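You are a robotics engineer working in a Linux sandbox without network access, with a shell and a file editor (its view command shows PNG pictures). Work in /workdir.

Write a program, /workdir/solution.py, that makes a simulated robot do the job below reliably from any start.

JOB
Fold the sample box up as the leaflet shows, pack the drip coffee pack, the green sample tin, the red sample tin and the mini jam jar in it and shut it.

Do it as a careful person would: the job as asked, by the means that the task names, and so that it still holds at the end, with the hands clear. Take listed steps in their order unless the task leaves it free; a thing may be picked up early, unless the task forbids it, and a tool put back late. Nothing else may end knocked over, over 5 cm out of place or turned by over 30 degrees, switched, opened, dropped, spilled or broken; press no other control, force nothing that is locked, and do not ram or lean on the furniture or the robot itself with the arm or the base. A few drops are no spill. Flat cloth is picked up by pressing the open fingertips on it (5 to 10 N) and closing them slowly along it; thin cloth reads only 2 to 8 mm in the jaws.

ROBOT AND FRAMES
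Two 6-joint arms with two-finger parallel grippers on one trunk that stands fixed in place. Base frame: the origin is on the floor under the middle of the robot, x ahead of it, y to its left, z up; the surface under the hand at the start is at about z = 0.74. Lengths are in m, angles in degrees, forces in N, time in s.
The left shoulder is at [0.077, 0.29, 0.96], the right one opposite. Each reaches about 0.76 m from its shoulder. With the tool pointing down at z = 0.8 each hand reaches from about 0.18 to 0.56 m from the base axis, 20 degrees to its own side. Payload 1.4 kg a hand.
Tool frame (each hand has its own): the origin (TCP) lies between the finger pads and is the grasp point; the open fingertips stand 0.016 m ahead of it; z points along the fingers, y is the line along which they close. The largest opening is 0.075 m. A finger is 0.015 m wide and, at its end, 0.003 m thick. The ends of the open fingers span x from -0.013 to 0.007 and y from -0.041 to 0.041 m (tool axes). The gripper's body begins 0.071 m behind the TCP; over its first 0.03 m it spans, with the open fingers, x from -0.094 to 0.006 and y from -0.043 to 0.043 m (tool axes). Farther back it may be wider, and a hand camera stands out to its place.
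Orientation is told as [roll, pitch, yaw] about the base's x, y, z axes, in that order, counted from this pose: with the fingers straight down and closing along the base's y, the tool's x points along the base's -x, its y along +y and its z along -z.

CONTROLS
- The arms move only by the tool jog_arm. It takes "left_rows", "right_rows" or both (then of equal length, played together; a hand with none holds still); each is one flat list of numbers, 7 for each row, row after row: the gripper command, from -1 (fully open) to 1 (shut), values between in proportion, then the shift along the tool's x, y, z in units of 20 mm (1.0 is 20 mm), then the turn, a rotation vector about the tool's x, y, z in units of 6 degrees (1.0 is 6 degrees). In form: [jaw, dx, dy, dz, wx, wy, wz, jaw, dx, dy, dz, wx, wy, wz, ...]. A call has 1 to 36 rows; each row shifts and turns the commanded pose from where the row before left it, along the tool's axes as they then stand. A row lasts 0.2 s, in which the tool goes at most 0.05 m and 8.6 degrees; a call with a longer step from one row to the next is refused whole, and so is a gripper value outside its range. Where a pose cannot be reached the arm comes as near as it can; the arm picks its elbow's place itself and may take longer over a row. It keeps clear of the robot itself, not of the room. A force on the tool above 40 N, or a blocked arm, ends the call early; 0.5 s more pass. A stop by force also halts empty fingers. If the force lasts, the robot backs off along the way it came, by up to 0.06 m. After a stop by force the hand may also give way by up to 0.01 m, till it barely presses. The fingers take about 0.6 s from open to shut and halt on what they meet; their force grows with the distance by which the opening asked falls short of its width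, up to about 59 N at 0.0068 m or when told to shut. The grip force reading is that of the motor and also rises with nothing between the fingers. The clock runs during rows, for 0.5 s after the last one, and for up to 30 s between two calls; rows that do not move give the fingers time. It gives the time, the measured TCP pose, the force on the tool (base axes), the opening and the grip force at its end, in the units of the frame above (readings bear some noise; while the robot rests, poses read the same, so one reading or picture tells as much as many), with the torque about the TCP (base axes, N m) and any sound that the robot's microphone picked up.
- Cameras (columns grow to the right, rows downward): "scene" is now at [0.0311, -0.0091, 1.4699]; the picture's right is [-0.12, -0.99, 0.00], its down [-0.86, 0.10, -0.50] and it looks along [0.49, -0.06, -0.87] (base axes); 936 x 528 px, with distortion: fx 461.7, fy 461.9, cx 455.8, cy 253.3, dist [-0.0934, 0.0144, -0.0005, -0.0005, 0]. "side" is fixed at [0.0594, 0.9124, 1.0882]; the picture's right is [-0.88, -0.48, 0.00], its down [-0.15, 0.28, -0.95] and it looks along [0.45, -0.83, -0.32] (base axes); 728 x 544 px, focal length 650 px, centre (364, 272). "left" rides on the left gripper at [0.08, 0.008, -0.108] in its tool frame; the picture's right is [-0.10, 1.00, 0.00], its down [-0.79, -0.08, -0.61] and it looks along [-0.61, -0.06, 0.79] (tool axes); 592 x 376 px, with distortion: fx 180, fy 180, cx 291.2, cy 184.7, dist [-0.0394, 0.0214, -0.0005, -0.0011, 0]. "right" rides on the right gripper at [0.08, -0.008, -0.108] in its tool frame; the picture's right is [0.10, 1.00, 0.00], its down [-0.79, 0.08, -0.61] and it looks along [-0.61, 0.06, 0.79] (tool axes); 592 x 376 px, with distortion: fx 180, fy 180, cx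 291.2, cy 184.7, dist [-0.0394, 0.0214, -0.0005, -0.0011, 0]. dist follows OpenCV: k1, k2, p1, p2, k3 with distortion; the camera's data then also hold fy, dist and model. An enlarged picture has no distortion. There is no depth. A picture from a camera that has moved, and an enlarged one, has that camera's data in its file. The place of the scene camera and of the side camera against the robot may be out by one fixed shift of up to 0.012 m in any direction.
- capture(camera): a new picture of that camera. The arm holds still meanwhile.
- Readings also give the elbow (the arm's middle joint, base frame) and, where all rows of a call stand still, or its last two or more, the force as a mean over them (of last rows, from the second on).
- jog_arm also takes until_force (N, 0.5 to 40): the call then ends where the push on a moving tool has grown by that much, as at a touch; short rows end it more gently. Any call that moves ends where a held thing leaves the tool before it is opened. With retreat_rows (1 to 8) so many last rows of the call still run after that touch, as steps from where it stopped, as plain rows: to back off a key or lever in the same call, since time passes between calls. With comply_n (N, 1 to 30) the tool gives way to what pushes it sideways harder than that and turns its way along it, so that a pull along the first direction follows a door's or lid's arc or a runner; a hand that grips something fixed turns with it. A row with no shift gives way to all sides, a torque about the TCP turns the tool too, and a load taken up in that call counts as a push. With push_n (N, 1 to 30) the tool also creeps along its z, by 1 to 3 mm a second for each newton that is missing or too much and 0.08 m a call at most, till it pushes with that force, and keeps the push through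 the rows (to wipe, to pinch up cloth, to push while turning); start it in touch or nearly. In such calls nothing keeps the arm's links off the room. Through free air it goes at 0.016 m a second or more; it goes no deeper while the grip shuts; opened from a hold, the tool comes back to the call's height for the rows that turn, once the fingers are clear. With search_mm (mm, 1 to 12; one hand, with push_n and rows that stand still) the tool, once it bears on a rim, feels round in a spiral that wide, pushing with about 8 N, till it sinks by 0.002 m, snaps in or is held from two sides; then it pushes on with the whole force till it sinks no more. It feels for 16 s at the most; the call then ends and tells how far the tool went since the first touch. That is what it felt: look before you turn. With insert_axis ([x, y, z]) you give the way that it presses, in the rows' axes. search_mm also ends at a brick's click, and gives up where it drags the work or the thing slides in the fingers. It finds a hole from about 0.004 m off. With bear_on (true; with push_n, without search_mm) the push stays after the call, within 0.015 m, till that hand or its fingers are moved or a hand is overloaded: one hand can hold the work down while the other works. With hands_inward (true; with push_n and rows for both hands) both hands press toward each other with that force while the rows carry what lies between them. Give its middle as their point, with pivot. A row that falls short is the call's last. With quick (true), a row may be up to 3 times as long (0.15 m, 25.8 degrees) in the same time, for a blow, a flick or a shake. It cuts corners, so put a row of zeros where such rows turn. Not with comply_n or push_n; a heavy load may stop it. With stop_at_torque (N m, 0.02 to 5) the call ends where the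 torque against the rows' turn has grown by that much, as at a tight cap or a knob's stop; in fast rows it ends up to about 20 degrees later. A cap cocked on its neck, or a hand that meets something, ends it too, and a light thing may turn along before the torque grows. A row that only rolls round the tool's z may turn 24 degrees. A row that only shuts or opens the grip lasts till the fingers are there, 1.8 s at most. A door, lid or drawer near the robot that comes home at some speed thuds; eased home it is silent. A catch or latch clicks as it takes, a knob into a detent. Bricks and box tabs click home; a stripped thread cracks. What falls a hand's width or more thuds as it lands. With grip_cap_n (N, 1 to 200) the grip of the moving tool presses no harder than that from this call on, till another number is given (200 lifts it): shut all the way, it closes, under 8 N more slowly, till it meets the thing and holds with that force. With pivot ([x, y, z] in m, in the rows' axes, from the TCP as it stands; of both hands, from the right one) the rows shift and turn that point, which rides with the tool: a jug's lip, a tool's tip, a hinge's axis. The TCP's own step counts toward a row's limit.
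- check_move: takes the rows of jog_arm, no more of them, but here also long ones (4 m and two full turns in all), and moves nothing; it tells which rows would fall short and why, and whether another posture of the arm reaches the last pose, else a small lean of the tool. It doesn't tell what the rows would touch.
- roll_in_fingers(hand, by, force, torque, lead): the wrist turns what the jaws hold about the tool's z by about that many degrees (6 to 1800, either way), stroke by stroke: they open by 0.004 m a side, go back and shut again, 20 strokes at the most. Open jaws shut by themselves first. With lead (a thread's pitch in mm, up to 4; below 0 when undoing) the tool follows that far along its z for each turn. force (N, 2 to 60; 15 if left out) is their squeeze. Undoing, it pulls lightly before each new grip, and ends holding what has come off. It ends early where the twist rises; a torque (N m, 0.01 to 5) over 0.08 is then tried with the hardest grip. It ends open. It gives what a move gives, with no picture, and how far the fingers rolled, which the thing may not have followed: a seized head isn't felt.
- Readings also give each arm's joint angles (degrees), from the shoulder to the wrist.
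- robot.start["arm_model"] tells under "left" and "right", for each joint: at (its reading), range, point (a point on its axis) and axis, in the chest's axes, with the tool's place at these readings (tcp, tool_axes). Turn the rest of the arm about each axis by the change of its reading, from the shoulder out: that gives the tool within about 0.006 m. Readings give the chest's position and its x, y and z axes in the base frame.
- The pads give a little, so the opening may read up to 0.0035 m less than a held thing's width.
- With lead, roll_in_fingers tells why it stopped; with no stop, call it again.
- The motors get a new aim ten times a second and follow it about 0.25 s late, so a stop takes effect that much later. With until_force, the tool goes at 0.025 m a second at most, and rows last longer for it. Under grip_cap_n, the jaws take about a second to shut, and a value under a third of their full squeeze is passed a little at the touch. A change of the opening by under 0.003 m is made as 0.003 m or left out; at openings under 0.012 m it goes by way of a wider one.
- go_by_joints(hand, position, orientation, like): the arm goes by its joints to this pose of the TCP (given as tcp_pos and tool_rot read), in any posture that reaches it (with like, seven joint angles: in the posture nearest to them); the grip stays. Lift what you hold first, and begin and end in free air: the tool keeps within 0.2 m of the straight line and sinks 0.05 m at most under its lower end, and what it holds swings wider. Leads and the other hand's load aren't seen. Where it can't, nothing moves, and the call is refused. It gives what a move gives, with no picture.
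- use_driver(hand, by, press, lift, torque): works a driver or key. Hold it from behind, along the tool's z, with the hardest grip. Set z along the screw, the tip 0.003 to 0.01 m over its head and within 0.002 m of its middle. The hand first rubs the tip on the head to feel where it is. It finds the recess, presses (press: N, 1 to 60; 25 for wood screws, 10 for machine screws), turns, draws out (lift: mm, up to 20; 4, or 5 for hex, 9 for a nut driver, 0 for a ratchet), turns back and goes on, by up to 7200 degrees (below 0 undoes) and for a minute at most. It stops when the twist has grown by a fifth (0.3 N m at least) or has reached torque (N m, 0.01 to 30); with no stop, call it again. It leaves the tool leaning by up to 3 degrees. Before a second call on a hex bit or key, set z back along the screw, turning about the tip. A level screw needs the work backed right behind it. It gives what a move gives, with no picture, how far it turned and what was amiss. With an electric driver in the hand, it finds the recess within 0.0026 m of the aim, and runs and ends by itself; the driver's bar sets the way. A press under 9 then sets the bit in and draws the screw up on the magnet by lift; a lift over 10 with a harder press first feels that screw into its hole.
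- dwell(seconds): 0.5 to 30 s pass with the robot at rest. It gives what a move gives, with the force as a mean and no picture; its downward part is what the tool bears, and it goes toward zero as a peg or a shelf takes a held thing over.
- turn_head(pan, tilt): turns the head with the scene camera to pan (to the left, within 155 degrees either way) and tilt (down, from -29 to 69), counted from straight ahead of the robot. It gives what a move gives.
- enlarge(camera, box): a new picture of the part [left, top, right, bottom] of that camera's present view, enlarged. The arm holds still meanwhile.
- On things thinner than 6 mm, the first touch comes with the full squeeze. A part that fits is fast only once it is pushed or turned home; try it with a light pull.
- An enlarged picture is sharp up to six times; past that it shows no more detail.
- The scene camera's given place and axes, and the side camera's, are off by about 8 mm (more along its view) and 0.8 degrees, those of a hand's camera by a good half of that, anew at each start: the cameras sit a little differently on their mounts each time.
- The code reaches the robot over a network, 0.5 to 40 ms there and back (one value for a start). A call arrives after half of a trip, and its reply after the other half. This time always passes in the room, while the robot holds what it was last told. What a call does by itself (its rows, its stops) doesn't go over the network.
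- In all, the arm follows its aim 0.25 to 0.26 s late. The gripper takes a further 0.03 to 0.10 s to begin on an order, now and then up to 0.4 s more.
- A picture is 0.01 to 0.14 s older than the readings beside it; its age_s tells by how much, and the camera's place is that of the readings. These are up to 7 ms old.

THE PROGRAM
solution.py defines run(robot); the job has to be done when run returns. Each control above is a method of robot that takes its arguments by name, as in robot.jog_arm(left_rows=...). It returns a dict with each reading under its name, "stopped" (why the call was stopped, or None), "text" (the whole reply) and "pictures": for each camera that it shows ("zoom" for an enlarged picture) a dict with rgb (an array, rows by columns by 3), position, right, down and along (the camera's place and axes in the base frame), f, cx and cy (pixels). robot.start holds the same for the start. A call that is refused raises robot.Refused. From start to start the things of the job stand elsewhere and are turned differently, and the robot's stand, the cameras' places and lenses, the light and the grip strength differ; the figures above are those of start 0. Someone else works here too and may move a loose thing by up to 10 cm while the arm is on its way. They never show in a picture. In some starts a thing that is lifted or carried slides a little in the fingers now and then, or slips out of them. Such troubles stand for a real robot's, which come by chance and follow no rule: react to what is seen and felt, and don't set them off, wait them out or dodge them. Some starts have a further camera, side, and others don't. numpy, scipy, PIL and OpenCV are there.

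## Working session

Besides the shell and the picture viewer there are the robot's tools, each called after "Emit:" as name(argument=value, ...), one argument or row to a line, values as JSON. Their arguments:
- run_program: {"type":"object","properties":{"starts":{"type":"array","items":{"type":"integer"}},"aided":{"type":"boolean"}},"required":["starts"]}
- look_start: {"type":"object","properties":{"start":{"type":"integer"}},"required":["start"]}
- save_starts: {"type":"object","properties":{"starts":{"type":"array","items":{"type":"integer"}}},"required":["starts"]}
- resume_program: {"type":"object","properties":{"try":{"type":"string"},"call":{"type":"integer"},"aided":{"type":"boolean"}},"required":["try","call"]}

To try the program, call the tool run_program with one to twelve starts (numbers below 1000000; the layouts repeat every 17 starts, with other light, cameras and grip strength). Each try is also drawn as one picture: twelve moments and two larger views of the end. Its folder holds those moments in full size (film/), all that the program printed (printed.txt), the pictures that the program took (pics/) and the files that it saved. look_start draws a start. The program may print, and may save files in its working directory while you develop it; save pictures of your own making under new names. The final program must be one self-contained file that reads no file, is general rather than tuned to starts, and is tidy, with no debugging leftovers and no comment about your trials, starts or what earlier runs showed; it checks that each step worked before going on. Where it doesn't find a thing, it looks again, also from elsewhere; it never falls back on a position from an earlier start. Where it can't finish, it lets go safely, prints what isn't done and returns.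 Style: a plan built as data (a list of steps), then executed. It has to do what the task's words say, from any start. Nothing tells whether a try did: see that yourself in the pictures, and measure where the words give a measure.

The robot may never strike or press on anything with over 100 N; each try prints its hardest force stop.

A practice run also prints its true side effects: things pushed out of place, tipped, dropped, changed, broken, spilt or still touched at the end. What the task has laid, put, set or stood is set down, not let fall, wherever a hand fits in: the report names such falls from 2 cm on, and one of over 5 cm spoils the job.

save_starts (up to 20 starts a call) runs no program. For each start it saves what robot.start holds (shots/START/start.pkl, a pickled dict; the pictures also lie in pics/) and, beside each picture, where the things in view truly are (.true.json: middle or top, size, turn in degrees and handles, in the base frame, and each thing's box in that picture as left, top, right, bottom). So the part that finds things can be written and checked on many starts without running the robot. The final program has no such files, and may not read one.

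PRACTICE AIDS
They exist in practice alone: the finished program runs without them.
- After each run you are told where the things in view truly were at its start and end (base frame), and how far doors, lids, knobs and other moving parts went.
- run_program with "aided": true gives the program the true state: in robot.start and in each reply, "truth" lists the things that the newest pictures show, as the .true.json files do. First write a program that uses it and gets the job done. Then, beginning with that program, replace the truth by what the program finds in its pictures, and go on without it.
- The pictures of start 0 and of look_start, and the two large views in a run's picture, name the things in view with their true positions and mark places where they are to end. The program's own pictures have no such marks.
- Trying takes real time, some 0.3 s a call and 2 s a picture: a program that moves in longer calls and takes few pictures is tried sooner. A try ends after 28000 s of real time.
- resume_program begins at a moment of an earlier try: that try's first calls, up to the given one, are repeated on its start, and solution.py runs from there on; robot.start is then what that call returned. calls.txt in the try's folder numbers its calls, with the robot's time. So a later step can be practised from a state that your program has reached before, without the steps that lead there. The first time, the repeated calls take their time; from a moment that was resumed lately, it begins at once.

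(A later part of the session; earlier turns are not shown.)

```bash
cd /workdir; cat src/c_hand.py src/d_job.py
```

```text
# --------------------------------------------------------------------------- the arms

JOINTS = [0, 1, 3, 4, 5, 6]                             # the third reading is a dummy
STIFFNESS = np.array([80, 80, 80, 10, 10, 10.0])        # of the joint servos, N m / rad
FLEX = np.array([0.03, 0.03, 0.03, 0.55, 0.55, 0.55])   # unseen by the encoders, degrees / N m
MASSES = np.array([1.47, 0.98, 0.47, 0.4, 0.75])        # links and gripper, kg
SPARE = np.array([2, 2, 18, 2, 2, 2])                   # of each joint's range, degrees
DECK = (0.185, 0.865)                                   # the hands stay ahead of or above the robot's deck
BULK = np.array([(0.08, 0, -0.108)] + [(x, y, -0.071) for x in (0.006, -0.094) for y in (-0.043, 0.043)])


@dataclass
class Aim:
    """Where a fingertip is to be and what it is to exert there.

    `finger` is -1 or 1 for the finger on that side of the tool's y, 0 for between them.
    `squeeze` asks the jaws for that much less than `width`."""
    tip: np.ndarray
    axes: np.ndarray
    width: float = OPEN
    finger: int = 0
    force: np.ndarray = field(default_factory=NONE.copy)
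    torque: np.ndarray = field(default_factory=NONE.copy)
    squeeze: float = 0.0
    rows: int = 1

    @property
    def tcp(self):
        return self.tip - self.axes @ [0, self.finger * self.width / 2, TIP]

    @property
    def jaw(self):
        return float(np.clip(1 - 2 * (self.width - self.squeeze) / OPEN, -1, 1))

    def but(self, **changes):
        return replace(self, **changes)

    def raised(self, height):
        """The same pose higher up, and exerting nothing."""
        return Aim(self.tip + height * Z, self.axes, self.width, self.finger, squeeze=self.squeeze)


class Arm:
    """Kinematics of one arm, with the errors that calibration finds."""

    def __init__(self, start, name):
        model = start["arm_model"][name]
        self.home, self.range = np.array(model["at"])[JOINTS], np.array(model["range"])[JOINTS]
        self.points = np.array(model["point"])[JOINTS] + start["chest position"]
        self.spindles = unit(np.array(model["axis"])[JOINTS])
        self.tcp = np.array(model["tcp"]) + start["chest position"]
        self.tool = Rotation.from_matrix(np.array(model["tool_axes"]).T).as_matrix()
        self.offsets, self.shift = np.zeros(6), np.zeros(3)

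    def forward(self, joints):
        """TCP, tool axes, and a point on and the direction of each joint's axis."""
        axes, shift, points, spindles = np.eye(3), np.zeros(3), [], []
        for point, spindle, angle in zip(self.points, self.spindles, joints - self.home):
            points.append(axes @ point + shift)
            spindles.append(axes @ spindle)
            rotation = turn(spindle, angle)
            axes, shift = axes @ rotation, shift + axes @ (point - rotation @ point)
        return axes @ self.tcp + shift, axes @ self.tool, np.array(points), np.array(spindles)

    def inverse(self, tcp, axes, joints):
        """Joint angles near the given ones for a pose, and by how far they miss it."""
        for _ in range(60):
            place, now, points, spindles = self.forward(joints)
            error = np.r_[tcp - place, 0.2 * now @ between(now, axes)]
            if np.linalg.norm(error) < 5e-5:
                break
            jacobian = np.r_[np.cross(spindles, place - points).T, 0.2 * spindles.T]
            step = np.degrees(np.linalg.solve(jacobian.T @ jacobian + 2e-5 * np.eye(6), jacobian.T @ error))
            joints = np.clip(joints + step * min(1, 25 / np.abs(step).max()), *self.range.T)
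        return joints, np.linalg.norm(error)

    def loads(self, joints, aim=None):
        """Torques on the joints from the arm's weight, and those that an aim's push needs."""
        tcp, axes, points, spindles = self.forward(joints)
        centres = np.array([(points[1] + points[2]) / 2, (points[2] + points[3]) / 2, points[4], points[5],
                            tcp + axes @ [-0.03, 0, -0.09]])
        beyond = np.arange(5) >= np.arange(6)[:, None] - 1
        weight = -9.81 * (np.cross(spindles[:, None], centres - points[:, None])[..., 2] * beyond) @ MASSES
        if aim is None:
            return weight, np.zeros(6)
        contact = tcp + axes @ [0, aim.finger * aim.width / 2, TIP]
        return weight, np.cross(spindles, contact - points) @ aim.force + spindles @ aim.torque

    def command(self, aim, joints):
        """Joint command for an aim, the true joint angles there, and the miss."""
        joints, miss = self.inverse(aim.tcp - self.shift, aim.axes, joints)
        weight, push = self.loads(joints, aim)
        return joints - self.offsets - FLEX * (weight - push) + np.degrees(push / STIFFNESS), joints, miss

    def true_pose(self, joints, aim=None):
        weight, push = self.loads(joints, aim)
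        tcp, axes, _, _ = self.forward(joints + self.offsets + FLEX * (weight - push))
        return tcp + self.shift, axes


class Hand:
    """Moves one arm by aims and takes its camera's pictures."""

    def __init__(self, link, name):
        self.link, self.name = link, name
        self.arm = Arm(link.state, name)
        self.mount = np.zeros(6)
        self.table = None
        self.aim = None
        self.trim = np.zeros(6)
        self.target = self.reading
        self.adrift = True

    @property
    def reading(self):
        return np.array(self.link.state[self.name + "_tcp_pos"]), tool(*self.link.state[self.name + "_tool_rot"])

    @property
    def joints(self):
        return np.array(self.link.state[self.name + "_joint angles"])[JOINTS]

    @property
    def width(self):
        return min(self.link.state[self.name + "_opening"], OPEN)

    @property
    def axes(self):
        return self.arm.true_pose(self.joints, self.aim)[1]

    def tip(self, finger=0):
        tcp, axes = self.arm.true_pose(self.joints, self.aim)
        return tcp + axes @ [0, finger * self.width / 2, TIP]

    def here(self, **changes):
        """An aim at the present pose."""
        return Aim(self.tip(), self.axes, self.width).but(**changes)

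    def solve(self, aim, joints=None):
        """Joint command and true joint angles for an aim, or None where it is out of reach."""
        for seed in (self.joints if joints is None else joints, np.array([0, 60, 60, 40, 90, 0.0])):
            command, found, miss = self.arm.command(aim, seed)
            if miss < 0.003:
                return command, found
        return None

    def can(self, *aims):
        """Whether the arm has room for these aims, within its joints' range and clear of its deck."""
        for aim in aims:
            x, _, z = (aim.tcp + BULK @ aim.axes.T).T
            solved = None if ((x < DECK[0]) & (z < DECK[1])).any() else self.solve(aim)
            if solved is None or (np.abs(solved[0] - self.arm.range.mean(1)) > np.ptp(self.arm.range, axis=1) / 2 - SPARE).any():
                return False
        return True

    def drawn_in(self, aim):
        """An aim in free air, moved toward the shoulder if it lies too far out."""
        inward = unit((self.arm.points[0] - aim.tip) * [1, 1, 0])
        nearer = (aim.but(tip=aim.tip + pull * inward) for pull in np.arange(0, 0.1, 0.012))
        return next(filter(self.can, nearer), aim)

    def bearable(self, aim, limit=0.09):
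        """The aim with no more force than a command within `limit` of it gives."""
        solved = self.solve(aim)
        lead = np.linalg.norm(self.arm.forward(solved[0])[0] - self.arm.forward(solved[1] - self.arm.offsets)[0]) if solved else 0
        share = limit / max(lead, limit)
        return aim.but(force=share * aim.force, torque=share * aim.torque)

    def move(self, *aims, step=0.03, swing=7, rest=1, grip=None):
        """Go through the aims in straight lines; tells whether the arm ran to the end."""
        rows, joints, (tcp, axes) = [], self.joints, self.target
        for aim in aims:
            solved = self.solve(aim, joints)
            if solved is None:
                raise Trouble(f"the {self.name} hand cannot reach {aim.tip.round(3).tolist()}")
            joints = solved[1]
            goal, goal_axes, _, _ = self.arm.forward(solved[0] + self.trim)
            spin = between(axes, goal_axes)
            count = max(aim.rows, int(np.ceil(max(np.linalg.norm(goal - tcp) / step,
                                                  np.degrees(np.linalg.norm(spin)) / swing))))
            for _ in range(count):
                rows.append([aim.jaw, *(axes.T @ (goal - tcp) / count / 0.02), *(np.degrees(spin) / count / 6)])
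                axes = axes @ twist(spin / count)
            tcp = goal
        rows += [[aims[-1].jaw] + [0] * 6] * rest
        self.aim, self.target = aims[-1], (tcp, axes)
        options = {} if grip is None else {"grip_cap_n": grip}
        for first in range(0, len(rows), 36):
            flat = [float(value) for row in rows[first:first + 36] for value in row]
            reply = self.link.call("jog_arm", **{self.name + "_rows": flat}, **options)
            if reply["stopped"] or any("out of reach" in key for key in reply):
                self.aim, self.target, self.adrift = self.aim.raised(0), self.reading, True
                self.trim = np.zeros(6)
                return False
        return True

    def insist(self, *aims, **options):
        """Move, and after a stop go on to the last aim."""
        return self.move(*aims, **options) or self.move(aims[-1], **options)

    def swing_to(self, aim):
        """Go by the joints through free air; the grip stays."""
        solved = self.solve(aim)
        if solved is None:
            raise Trouble(f"the {self.name} hand cannot reach {aim.tip.round(3).tolist()}")
        tcp, axes, _, _ = self.arm.forward(solved[0])
        self.trim = np.zeros(6)
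        try:
            reply = self.link.call("go_by_joints", hand=self.name, position=tcp.tolist(),
                                   orientation=angles_of(axes).tolist(), like=np.insert(solved[0], 2, 0).tolist())
        except self.link.robot.Refused:
            self.insist(aim)
            return
        self.aim, self.adrift = aim, bool(reply["stopped"])
        self.target = self.reading if self.adrift else (tcp, axes)

    def rise(self, height):
        """Go straight up, if the fingertips are lower than this above the table."""
        self.trim = np.zeros(6)
        lack = TABLE + height - min(self.tip(-1)[2], self.tip(1)[2])
        for share in (1, 0.8, 0.6):
            aim = self.here(tip=self.tip() + share * lack * Z)
            if lack > 0.006 and self.solve(aim):
                self.insist(aim, rest=0)
                return

    def let_go(self, height=0.07):
        """Stop pressing and go straight up."""
        self.insist(self.aim.raised(0), self.aim.raised(0.03), self.drawn_in(self.aim.raised(height)), rest=0)

    def travel(self, aim, height=0.085):
        """Go to an aim in free air, over the box."""
        if np.linalg.norm((aim.tip - self.tip(aim.finger))[:2]) > 0.03 or \
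                np.linalg.norm(between(self.axes, aim.axes)) > 0.5:
            self.rise(height)
            self.swing_to(self.drawn_in(aim.raised(max(0, TABLE + height - aim.tip[2]))))
        elif self.adrift:
            self.swing_to(self.here())
        self.trim = np.zeros(6)
        self.insist(aim)

    def follow(self, aims, offset=NONE, tolerance=0.004, most=0.03, tries=3, grip=None):
        """Go through aims under load, carrying along an offset that makes up for the arm's lag."""
        for aim in aims:
            for _ in range(tries):
                self.insist(aim.but(tip=aim.tip + offset), rest=0, step=0.02, grip=grip)
                error = aim.tip - self.tip(aim.finger)
                offset = offset + 0.85 * error
                offset = offset * min(1, most / np.linalg.norm(offset))
                if np.linalg.norm(error) < tolerance:
                    break
        return offset

    def settle(self, tolerance=0.002):
        """Trim the joint command until the arm stands at its aim in spite of friction."""
        for _ in range(3):
            if np.linalg.norm(self.arm.true_pose(self.joints, self.aim)[0] - self.aim.tcp) < tolerance:
                break
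            self.trim = self.trim + 0.7 * (self.solve(self.aim)[0] - self.joints)
            self.move(self.aim.but(rows=1))

    def camera_pose(self, joints, mounted, aim=None):
        """True place and axes of the camera, from its nominal pose in the tool frame."""
        tcp, axes = self.arm.true_pose(joints, aim)
        return tcp + axes @ (mounted[0] + self.mount[:3]), axes @ twist(self.mount[3:]) @ mounted[1]

    def parts(self, tcp, axes):
        """Corner points of the two fingers and of the body's front at a pose."""
        finger = np.array([(7, 0, 16), (-13, 0, 16), (7, 3, 16), (7, 16, -25), (7, 21, -52), (7, 0, -60),
                           (-60, 0, -35), (-80, 0, -70)]) / 1000 + self.width / 2 * Y
        body = np.array([(7, 42, -56), (10, 40, -82), (10, 30, -125)]) / 1000
        return [tcp + part @ axes.T for part in (finger, finger * [1, -1, 1], np.r_[body, body * [1, -1, 1]])]

    def solids(self):
        """Corner points of solids that cover the whole arm."""
        tcp, axes = self.arm.true_pose(self.joints, self.aim)
        _, _, joints, spindles = self.arm.forward(self.joints + self.arm.offsets)
        _, shoulder, elbow, pitch, yaw, _ = joints + self.arm.shift
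        crook = elbow + 0.3 * turn(spindles[2], -60) @ (pitch - elbow)
        wrist, camera = tcp + np.array([(0, 0, -0.11), BULK[0]]) @ axes.T
        limbs = [(shoulder, elbow, 0.05), (elbow, crook, 0.05), (crook, pitch, 0.04), (pitch, yaw, 0.055),
                 (yaw, wrist, 0.045), (wrist, camera, 0.022)]
        ball = unit(np.stack(np.meshgrid(*[(-1, 0, 1)] * 3), -1).reshape(-1, 3))
        rail = np.stack(np.meshgrid((-0.045, 0.02), (-0.066, 0.066), (-0.06, -0.1)), -1).reshape(-1, 3)
        return self.parts(tcp, axes) + [tcp + rail @ axes.T] + [np.r_[a + r * ball, b + r * ball] for a, b, r in limbs]

    def look(self, hidden=()):
        """A picture of the hand's camera, with the gripper and the `hidden` solids left out."""
        view = View(self.link.picture(self.name), self.table)
        tcp, axes = self.reading
        for part in self.parts(tcp, axes):
            view.hide(part)
        view.joints, view.mounted = self.joints, (axes.T @ (view.eye - tcp), axes.T @ view.axes)
        view.eye, view.axes = self.camera_pose(view.joints, view.mounted, self.aim)
        for part in hidden:
            view.hide(part)
        self.table = view.classify().table
        return view

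    def calibrate(self, views):
        """Find the joint offsets, the base's shift and the camera's mount from fitted views."""
        spread = np.r_[[3.0] * 6, 0.015, 0.015, 0.005, [0.005] * 3, [0.01] * 3]

        def misfit(values):
            self.arm.offsets, self.arm.shift, self.mount = np.split(values * spread, [6, 9])
            errors = []
            for view in views:
                eye, axes = self.camera_pose(view.joints, view.mounted)
                tip = view.mounted[1].T @ (TIP * Z - view.mounted[0])
                errors += [(view.eye + view.axes @ tip - eye - axes @ tip) / 0.001, between(axes, view.axes) / 0.005]
            return np.r_[np.ravel(errors), values]

        start = np.r_[self.arm.offsets, self.arm.shift, self.mount] / spread
        errors = misfit(least_squares(misfit, start, loss="soft_l1").x)[:-len(spread)]
        return 0.001 * np.linalg.norm(errors.reshape(-1, 2, 3)[:, 0], axis=1)


class Link:
    """The robot's newest readings, and the clicks that it has heard."""

    def __init__(self, robot):
        self.robot, self.state, self.clicks = robot, dict(robot.start), 0

    def call(self, control, **arguments):
        reply = getattr(self.robot, control)(**arguments)
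        self.state.update(reply)
        self.clicks += sum(line.count("click") for line in reply["text"].split("\n") if line.startswith("heard"))
        return reply

    def picture(self, camera):
        return self.robot.capture(camera=camera)["pictures"][camera]

    def wait(self, seconds):
        self.call("dwell", seconds=seconds)


# ------------------------------------------------------------------ looking at the work

class Job:
    """The robot, and what is known about the things before it."""

    def __init__(self, robot):
        self.link = Link(robot)
        self.left, self.right = self.hands = [Hand(self.link, name) for name in HANDS]
        self.box = Box((0.4, 0.15), 0)
        self.samples = samples()
        self.head_error = (NONE, NONE)
        self.table = self.room = self.pan = self.station = None

    def park(self, hand, wide=False):
        """Take a hand out of the other's way or, if `wide`, out of the scene camera's too."""
        side = 1 if hand is self.left else -1
        place = (0.25, 0.46 * side, 0.96) if wide else (0.27, 0.15 + 0.33 * side, 0.92)
        if np.linalg.norm(hand.tip() - place) > 0.04:
            hand.rise(0.12)
            hand.swing_to(Aim(np.array(place), tool(), hand.width))

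    def overview(self):
        """A picture of the scene camera, whose own error is taken out."""
        view = View(self.link.picture("scene"), self.table)
        view.nudge(*self.head_error)
        view.sway = (0.004, 0.2)
        for solid in self.left.solids() + self.right.solids():
            view.hide(solid, 2)
        self.table = view.classify().table
        return view

    def look(self, hand):
        """A picture of one hand's camera, with the other hand left out."""
        return hand.look((self.right if hand is self.left else self.left).solids())

    def stand_back(self):
        """A picture of the scene camera with both hands out of its way."""
        for hand in self.hands:
            self.park(hand, wide=True)
        return self.overview()

    def watch(self, hand, pose, unsure=()):
        """Bring a hand to the aim `pose(box)` and measure the box and the `unsure` creases from there."""
        for attempt in range(4):
            hand.travel(hand.drawn_in(pose(self.box).raised(0.02 * (attempt % 2))))
            found = fit_box([self.overview(), self.look(hand)], self.box, unsure)
            if found:
                shifted = np.linalg.norm(pose(found).tip - pose(self.box).tip) > 0.03
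                self.box = found
                if not shifted:
                    return
            elif attempt:
                self.park(hand, wide=True)
                self.box = fit_box([self.overview()], self.box, unsure) or self.box
        raise Trouble("the box is lost from sight")


def find_blank(job):
    """Find the flat blank; its place in the scene picture fixes the common frame."""
    for job.pan in (8, 25, -8):
        job.link.call("turn_head", pan=job.pan, tilt=62)
        view = job.stand_back()
        eye, axes = view.eye, view.axes
        search_box(view, job.box, range(-180, 180, 4))
        view.sway = (0.008, 0.8)
        (share,), (count,) = refine([view], job.box, (11, 7, 3, 3))
        if share > 0.7 and count > 120:
            job.head_error = (view.eye - eye, axes @ between(axes, view.axes))
            job.room = Room(view)
            return
    raise Trouble("the flat box is not to be seen")


def calibrate(job, side):
    """Calibrate one arm by pictures of the flat blank from several postures."""
    hand = getattr(job, side)
    y = job.box.centre[1]
    if hand is job.left:
        y = np.clip(y, 0.08, 0.25)
        poses = [(0.40, y + 0.05, tool(0, -10, 0)), (0.39, y + 0.12, tool(30, -15, 0)),
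                 (0.39, y - 0.04, tool(-35, -15, 0)), (0.37, y + 0.12, tool(0, -10, 80)),
                 (0.36, y, turn(Y, 25) @ tool(0, -10, -90)), (0.44, y + 0.08, turn(Y, -30) @ tool(0, 0, -90)),
                 (0.38, y + 0.15, tool(0, -5, -60))]
    else:
        y = np.clip(y - 0.13, -0.1, 0.08)
        poses = [(0.39, y, tool(0, -20, 15)), (0.38, y, turn(X, 45) @ tool(0, -28, 0)),
                 (0.37, y - 0.05, turn(X, -15) @ tool(0, -22, 0)), (0.36, y + 0.04, tool(0, -35, 90)),
                 (0.34, y, turn(Y, -20) @ tool(0, -25, 90)), (0.36, y - 0.03, tool(10, -10, -45)),
                 (0.40, y, tool(20, -25, 45))]
    seen, good = [], []
    for x, y, axes in poses:
        aim = Aim(np.array([x, y, TABLE + 0.115]), axes, 0.04)
        if not hand.can(aim):
            continue
        hand.swing_to(aim)
        hand.move(aim)
        seen.append(hand.look())
        good = [view for view in seen if place_camera(hand, view, job.box, len(good))]
        if good:
            errors = hand.calibrate(good)
    job.park(hand, wide=True)
    if len(good) < 4 or np.median(errors) > 0.003:
        raise Trouble(f"the {side} arm could not be calibrated")


def place_camera(hand, view, box, known):
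    """Fit a view's camera to the blank, from the pose that `known` earlier views foretell."""
    doubt = 4.0 if known < 2 else 1.5
    view.sway, tries = (0.004 * doubt, doubt), []
    for spin in np.radians(doubt) * np.vstack([NONE, np.eye(3), -np.eye(3)]):
        view.eye, view.axes = hand.camera_pose(view.joints, view.mounted)
        view.nudge(NONE, spin)
        (share,), (count,) = refine([view], box.copy(), (34, 22, 14, 8, 4, 2, 2), slide=1e-5)
        tries.append((count, share, view.eye, view.axes))
    count, share, view.eye, view.axes = max(tries, key=lambda t: t[0])
    return share > 0.7 and count > 50
```

```bash
cd /workdir; cat src/e_move.py src/f_fold.py
```

```text
# ---------------------------------------------------------------------- moving the box

def blend(first, second, share):
    return Box(first.centre + share * (second.centre - first.centre), first.yaw + share * (second.yaw - first.yaw), first.angle)


def swept(stops):
    """Corners of the box all along a way through these stops."""
    return np.vstack([np.vstack(blend(a, b, share).outlines())
                      for a, b in zip(stops, stops[1:]) for share in np.linspace(0, 1, 9)])


def work_pose(job, ideal, far_side, near_side, turning=4):
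    """The pose nearest to the ideal (x, y, yaw) in which the points `far_side` are clear
    of the leaflet, `near_side` is not too close to the left shoulder and the right front
    corner not too far from the right one."""
    def misfit(change):
        pose = ideal + change * scale
        box = Box(pose, pose[2])
        room = job.room.read(job.room.from_leaflet, [box.at(*point) for point in far_side])
        stretch = np.linalg.norm((box.at(0.107, -0.126) - job.right.arm.points[0])[:2]) * (turning > 1)
        lack = np.r_[0.012 - room, 0.318 - box.at(*near_side)[0], stretch - 0.568]
        return np.r_[change, np.maximum(lack, 0) / 0.002]

    scale = np.array([0.01, 0.02, turning])
    pose = ideal + scale * least_squares(misfit, np.full(3, 0.1), diff_step=0.01).x
    return Box(pose, pose[2], job.box.angle)


def way_to(job, goal):
    """Stops on the way to a goal that keep the box off the leaflet."""
    def room(stops):
        return min(job.room.read(job.room.from_leaflet, swept(stops)).min(), 0.008)

    ways = [[job.box, blend(job.box, goal, 0.5), goal] for _ in range(4)]
    for k, way in enumerate(ways):
        way[1].centre[0] -= 0.02 * k
    return max(ways, key=room)


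def shift_box(job, goal, press=17):
    """Slide the flat blank to a goal under the left hand's fingertips; this cannot turn it."""
    hand = job.left

    def on_base(box, force=NONE):
        return Aim(box.at(0, 0.01, HALF), box.axes @ tool(0, 0, -90), force=force)

    for _ in range(6):
        job.watch(hand, lambda box: on_base(box).raised(0.08))
        goal.yaw = job.box.yaw
        if job.box.near(goal, 0.015, 1):
            return
        drag = press * (0.55 * unit(goal.centre - job.box.centre) - Z)
        hand.insist(on_base(job.box).raised(0.008), on_base(job.box, -press * Z).but(rows=3))
        hand.move(*[hand.bearable(on_base(box, drag)) for box in way_to(job, goal)], step=0.015, rest=2)
        hand.insist(hand.here(width=OPEN, force=-press * Z))
        reached = hand.here(width=OPEN)
        hand.insist(reached, reached.raised(0.03), rest=0)
        job.box = Box(reached.tip - goal.axes @ [0, 0.01, 0], goal.yaw, job.box.angle)
    raise Trouble("the blank does not slide into place")


def steer_box(job, goal):
    """Bring the box to a goal, holding it by its right wall."""
    hand = job.left

    def astride(box, width=0.04, **more):
        plane = Plane(box, "right wall")
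        return Aim(plane.at(0.002, 0.028), plane.axes(0), width, **more)

    for attempt in range(7):
        job.watch(hand, lambda box: astride(box).raised(0.05))
        if job.box.near(goal, 0.006 + 0.001 * attempt, 2 + 0.4 * attempt):
            return
        goal.angle = job.box.angle
        hand.insist(astride(job.box))
        hand.insist(astride(job.box, 0.003, squeeze=OPEN, rows=3), rest=5, grip=18)
        hand.insist(*[astride(box, 0.003, squeeze=OPEN).raised(0.002) for box in way_to(job, goal)[1:]], step=0.015, swing=4)
        hand.settle(0.003)
        hand.insist(astride(goal, rows=4), astride(goal).raised(0.04), rest=0)
        job.box = goal.copy()
    raise Trouble("the box does not move into place")


def bring_back(job):
    """If the box has strayed from its station, put it back there; tells whether it had."""
    flat = job.box.angle["right wall"] < 60
    if job.box.near(job.station, *((0.045, 180) if flat else (0.014, 5))):
        return False
    (shift_box if flat else steer_box)(job, job.station)
    return True


def folding_pose(job, yaw=0, turning=4):
    """Where the walls are folded."""
    corners = [(0.15, 0), (0.14, 0.134), (0.14, -0.134), (0.085, -0.185), (0.124, 0.255), (0.066, 0.32)]
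    return work_pose(job, (0.41, 0.16, yaw), corners, (-0.0865, 0), turning)


def first_pose(job):
    """Where the blank can be slid without turning."""
    return folding_pose(job, job.box.yaw, 0.01)


def move_box(job, pose):
    job.station = pose(job)
    (shift_box if job.box.angle["right wall"] < 60 else steer_box)(job, job.station)


# ------------------------------------------------------------------ moving the samples

LEANS = (0, -10, -20, -30, -38)     # of the hand as it takes a sample


def find_samples(job, wanted=None):
    """Find samples with the scene camera, turning the head if need be."""
    missing = list(wanted or job.samples)
    for attempt in range(3):
        if attempt:
            job.link.call("turn_head", pan=job.pan - (20 if attempt == 1 else 0), tilt=62)
        view = job.stand_back()
        missing = [sample for sample in missing if not spot_sample(view, sample, job.room)]
        if not missing and attempt != 1:
            return
    raise Trouble(f"the {missing[0].name} is not to be seen")


def grasp(place, yaw, lean, width):
    """The aim that has the finger pads about a sample."""
    axes = tool(0, lean, yaw)
    return Aim(place + 0.011 * Z + 0.008 * axes[:, 2] * [1, 1, 0], axes, width)


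def choose_grasp(job, sample, put, leans):
    """Yaw and lean for taking a sample such that `put(yaw, lean)` can follow, or None."""
    others = [other for other in job.samples if other is not sample]
    yaws = range(-60, 121, 15) if sample.round else [(sample.yaw + 90) % 180 - 90 + k for k in (-180, 0, 180)]
    choices = []
    for yaw in yaws:
        for lean in leans:
            aim = grasp(sample.place, yaw, lean, OPEN)
            fingers = aim.tip + np.array([(x, y, 0) for x in (0.007, -0.015, -0.035) for y in (-0.045, 0.045)]) @ aim.axes.T
            camera = aim.tcp + aim.axes @ BULK[0]
            gaps = [min(other.gap(fingers).min(), max(other.gap(camera) - 0.025, camera[2] - TABLE - 0.06)) for other in others]
            turning = np.degrees(np.linalg.norm(between(aim.axes, put(yaw, lean).axes)))
            choices.append((abs(lean) / 10 + abs(yaw - 30) / 90 + turning / 90 + max(0, 0.012 - min(gaps)) / 0.003, yaw, lean))
    for _, yaw, lean in sorted(choices):
        aims = [grasp(sample.place, yaw, lean, OPEN), put(yaw, lean)]
        if abs(yaw) < 150 and job.right.can(*aims, *[aim.raised(0.08) for aim in aims]):
            return yaw, lean
    return None


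def sight_sample(job, sample, reach):
    """Measure a sample's place with the right hand's camera; tells whether it was near the expected."""
    view, expected = job.look(job.right), sample.place
    if fit_sample(view, sample, reach) < 0.75:
        if not spot_sample(view, sample, job.room):
            find_samples(job, [sample])
        return False
    return np.linalg.norm(sample.place - expected) < reach


def holds(hand, sample):
    return abs(hand.width - sample.size[1] + 0.002) < 0.007


def take(job, sample, put, leans):
    """Grip a sample; returns the yaw and lean of the grip."""
    hand = job.right
    for _ in range(6):
        choice = choose_grasp(job, sample, put, leans)
        if choice is None:
            return None
        yaw, lean = choice
        turned = yaw - sample.yaw
        hand.travel(grasp(sample.place, yaw, lean, OPEN).raised(0.07))
        if not sight_sample(job, sample, 0.024):
            continue
        hand.insist(grasp(sample.place, sample.yaw + turned, lean, OPEN).raised(0.032))
        if not sight_sample(job, sample, 0.008):
            continue
        aim = grasp(sample.place, sample.yaw + turned, lean, OPEN)
        hand.insist(aim.raised(0.028))
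        hand.settle(0.003)
        hand.insist(aim, step=0.015)
        if hand.tip()[2] < aim.tip[2] + 0.012:
            hand.settle(0.003)
            hand.move(aim.but(width=sample.size[1], squeeze=OPEN, rows=3), rest=6, grip=sample.grip)
            if holds(hand, sample):
                return sample.yaw + turned, lean
        hand.insist(aim.but(rows=3), aim.raised(0.07))
    raise Trouble(f"the {sample.name} cannot be gripped")


def carry(job, sample, put, leans, height):
    """Take a sample and set it down at the aim `put(yaw, lean)`; tells whether it got there."""
    hand = job.right
    choice = take(job, sample, put, leans)
    if choice is None:
        return False
    offset = (hand.tip() - grasp(sample.place, *choice, 0).tip) @ hand.axes[:, 0]
    start, hand.trim = hand.aim, np.zeros(6)

    def goal():
        aim = put(*choice)
        return aim.but(tip=aim.tip + offset * aim.axes[:, 0] * [1, 1, 0], width=start.width, squeeze=OPEN)

    arrived = hand.move(start.raised(height), goal().raised(height), step=0.025) or hand.move(goal().raised(height))
    if arrived and holds(hand, sample):
        if height > 0.06:
            job.box = fit_box([job.overview(), job.look(hand)], job.box, ()) or job.box
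            hand.insist(goal().raised(height))
        hand.settle()
        hand.move(goal().raised(0.008), step=0.015)
    if not holds(hand, sample):
        hand.insist(hand.here(tip=hand.aim.tip + 0.02 * Z, width=OPEN))
        find_samples(job, [sample])
        return False
    hand.settle()
    hand.insist(goal().but(force=-3 * Z, rows=3))
    free = hand.here(width=start.width + 0.008, rows=4)
    hand.trim = np.zeros(6)
    hand.insist(free, free.raised(0.02).but(rows=3), free.raised(0.07), step=0.02)
    sample.place = np.r_[(put(*choice).tip - 0.008 * free.axes[:, 2])[:2], TABLE]
    sample.yaw += angles_of(put(*choice).axes)[2] - choice[0]
    return True


def clear_work_place(job):
    """Set aside the samples that stand where the blank and the hands have to go, or too far off."""
    pose = folding_pose(job)
    way = swept(way_to(job, first_pose(job)) + [pose])

    def clear(sample, place):
        x, y, _ = pose.of(place)
        return ((y < -0.36 - sample.radius or x > 0.17 + sample.radius)
                and np.linalg.norm((way - place)[:, :2], axis=1).min() > sample.radius + 0.035
                and np.linalg.norm(place[:2] - job.right.arm.points[0, :2]) < 0.51)

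    def cost(sample, place):
        gap = min(other.gap(place) for other in job.samples if other is not sample) - sample.radius
        edge = job.room.read(job.room.from_rim, [place])[0] - sample.radius
        return max(0, 0.035 - gap) / 0.003 + max(0, 0.03 - edge) / 0.002 + np.linalg.norm(place - sample.place) / 0.2

    for _ in range(10):
        waiting = [sample for sample in job.samples if not clear(sample, sample.place)]
        if not waiting:
            job.park(job.right)
            return
        sample = min(waiting, key=lambda s: s.place[0] + s.place[1])
        spots = [spot for spot in table_grid((0.29, 0.56), (-0.44, -0.15), 0.01).reshape(-1, 3) if clear(sample, spot + 0.012 * (X + Y))]
        for spot in sorted(spots, key=partial(cost, sample))[:60:6]:
            def put(yaw, lean):
                return grasp(spot, yaw if sample.round else 0, lean, OPEN)

            if choose_grasp(job, sample, put, LEANS):
                carry(job, sample, put, LEANS, 0.045)
                break
        else:
            raise Trouble(f"the {sample.name} cannot be set aside")
    raise Trouble("the work place does not get clear")


# ------------------------------------------------------------------ folding the panels

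def span(length, inset, angle, roll):
    """Opening at which the outer finger holds a panel at an angle, the inner one `inset` inside its crease."""
    if angle - roll < 90:
        return length * cos(angle - roll) + inset * cos(roll) + HALF
    return (inset * sin(angle) + HALF) / sin(angle - roll)


def stroke(hand, plane, length, angle, lean, top, last_roll=40, dwell=5, press=22):
    """Bend a panel up by one stroke, to `top` at the most.

    The inner finger pins the card beside the crease.  The outer one closes on the panel's
    edge and lifts it as the hand rolls about the inner fingertip."""
    flat = angle < 13
    angle = 0 if flat else angle
    roll = first_roll = -2.3 if flat else np.interp(angle, [13, 35, 70], [-0.5, 1, 12])
    inset = min(0.045, (OPEN - 0.0055 - length * cos(angle - roll)) / cos(roll))
    aim = Aim(plane.at(-inset, HALF), plane.axes(roll, lean), OPEN, -plane.outer)
    hand.insist(aim.raised(0.008))
    hand.settle()

    def pressing(force, share):
        return hand.bearable(aim.but(force=-force * Z, torque=np.cross(share * OPEN * plane.out, -force * Z), rows=2))

    hand.insist(pressing(7, 0.5), pressing(press + 2, 0.5 * flat))
    hand.trim = np.zeros(6)
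    aim = aim.but(tip=hand.tip(aim.finger))
    inset = np.clip(-plane.of(aim.tip)[0], inset - 0.004, inset + 0.002)
    hand.insist(pressing(press + 2, 0.5 * flat).but(width=span(length, inset, angle, roll), squeeze=0.008, rows=4), rest=3, grip=12)
    edge = length * sin(angle - roll) - inset * sin(roll)

    def bending(roll, angle, least):
        width = span(length, inset, angle, roll)
        return hand.bearable(aim.but(axes=plane.axes(roll, lean), width=width, force=-press * Z,
                                     squeeze=np.clip(width - least, 0, 0.007)))

    aims = []
    for roll in first_roll + (last_roll - first_roll) * np.array([0.06, 0.17, 0.3, 0.43, 0.56, 0.68, 0.8, 0.9, 1]):
        angle = np.clip(roll + np.degrees(np.arcsin(min(1, (inset * sin(roll) + edge) / length))), angle, roll + 75)
        aims.append(bending(roll, min(angle, top), span(length, inset, top, roll)))
        if angle > top - 8:
            break
    if hand.move(*aims, step=0.02, swing=8, grip=12) and (angle - roll > 42 or angle > top - 8):
        least = span(length, inset, top, roll)
        hand.move(*[bending(roll, a, least - 0.003) for a in np.linspace(min(angle, top), top, 6)[1:]], step=0.02, rest=2, grip=18)
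        if dwell and hand.width < least + 0.004:
            hand.link.wait(dwell)
    width, back = hand.width, max(first_roll, 4)
    aim = aim.but(tip=hand.tip(aim.finger))
    opening = [aim.but(axes=plane.axes(roll - (roll - back) * k / 8, lean), width=width + (OPEN - width) * k / 4, force=-11 * Z)
               for k in range(1, 5)]
    aim = aim.but(axes=plane.axes(back, lean))
    hand.insist(*opening, aim.but(force=-8 * Z), aim, aim.raised(0.008), step=0.02, rest=0)


def fold(job, name, goal, top, along=0.0, lean=0, **options):
    """Fold a panel up with the left hand till it stays at `goal` or more."""
    def over(box):
        plane = Plane(box, name, along)
        return Aim(plane.at(0.005, 0.075), plane.axes(0, lean))

    for _ in range(14):
        job.watch(job.left, over, {name: (0, 110)})
        if job.box.angle[name] >= goal:
            return
        if not bring_back(job):
            stroke(job.left, Plane(job.box, name, along), length_of(name), job.box.angle[name], lean, top, **options)
    raise Trouble(f"the {name} does not stay up")


def hold_down(job, hand, place, axes, width, force=20):
    """Press the card to the table, so that the other hand can work on it."""
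    def landing(box):
        return Aim(box.at(*place, HALF), box.axes @ axes, width)

    job.watch(hand, lambda box: landing(box).raised(0.075))
    if bring_back(job):
        job.watch(hand, lambda box: landing(box).raised(0.075))
    aim = landing(job.box)
    hand.insist(aim.raised(0.01), aim.but(force=-4 * Z, rows=2))
    hand.insist(hand.bearable(aim.but(tip=hand.tip(), force=-force * Z)), step=0.015)


def hold_base(job):
    hold_down(job, job.left, (-0.005, 0.025), turn(X, -8) @ tool(), 0.012)


def fold_ear(job, side, end, goal):
    """Sweep an ear in with one finger; a back ear is then pinched flat to its wall, to set it."""
    name, s, e = f"{side} {end} ear", 1 if side == "right" else -1, 1 if end == "back" else -1
    hand = job.left if end == "back" else job.right
    sweeping = turn(Y, 6 * s) @ tool(0, -30 * (e < 0), 90)
    pinching = turn(X, -16) @ tool(0, 0, 90)

    def aim(box, out, inward, axes=sweeping, finger=-s, width=0.045, push=(0, 0), height=0.01, **more):
        """`out` runs from the ear's crease along its wall, `inward` toward the box's middle."""
        lead = 0 if axes is pinching else 0.0065 if e > 0 else 0.016
        return Aim(box.at(s * (0.0865 - inward), e * (0.076 + lead + out), height), box.axes @ axes, width, finger,
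                   box.axes @ [-s * push[1], e * push[0], 0], **more)

    for attempt in range(5):
        job.watch(hand, lambda box: aim(box, 0.034, -0.02, height=0.075), {name: (0, 130 if attempt else 20)})
        angle, at = job.box.angle[name], partial(aim, job.box)
        if angle >= goal:
            return
        if angle < 45 or end == "front":
            hand.insist(at(0.034, -0.02, height=0.013))
            hand.settle(0.004)
            hand.trim = np.zeros(6)
            arc = [at(*0.034 * ray(a), push=2.2 * ray(a + 90)) for a in range(15, 91, 15)]
            hand.move(at(0.034, -0.005), *arc, at(-0.006, 0.034, push=(-2.2, 0)), at(-0.019, 0.031, push=(-2.4, 0)), step=0.02, rest=2)
            if end == "front":
                job.link.wait(5)
            hand.insist(at(-0.002, 0.034, push=(-1.2, 0)), at(0.012, 0.034, push=(-0.5, 0)), at(0.028, 0.03), step=0.025, rest=0)
        if end == "back":
            at = partial(at, axes=pinching, finger=s, width=0.055, height=0.014)
            hand.insist(at(0.042, 0.032))
            hand.settle(0.004)
            hand.trim = np.zeros(6)
            hand.move(at(0.01, 0.03, push=(-2, 0)), at(-0.02, 0.03, push=(-2.5, 0)), step=0.02)
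            hand.move(at(-0.02, 0.028, width=0.034, push=(-2, 0), rows=2), at(-0.02, 0.012, width=0.014, push=(-1, 0), rows=3), rest=4, grip=10)
            job.link.wait(5)
            hand.insist(at(-0.02, 0.03, rows=3), at(0.022, 0.03), rest=0)
        hand.let_go()
    raise Trouble(f"the {name} does not stay in")


def fold_back_ears(job):
    hold_down(job, job.right, (0, -0.15), tool(0, -28, 90), OPEN)
    for side in ("right", "left"):
        fold_ear(job, side, "back", 85)
    job.right.let_go()


def fold_front_ears(job):
    hold_base(job)
    for side in ("right", "left"):
        fold_ear(job, side, "front", 60)
    job.left.let_go()
    job.park(job.right)
```

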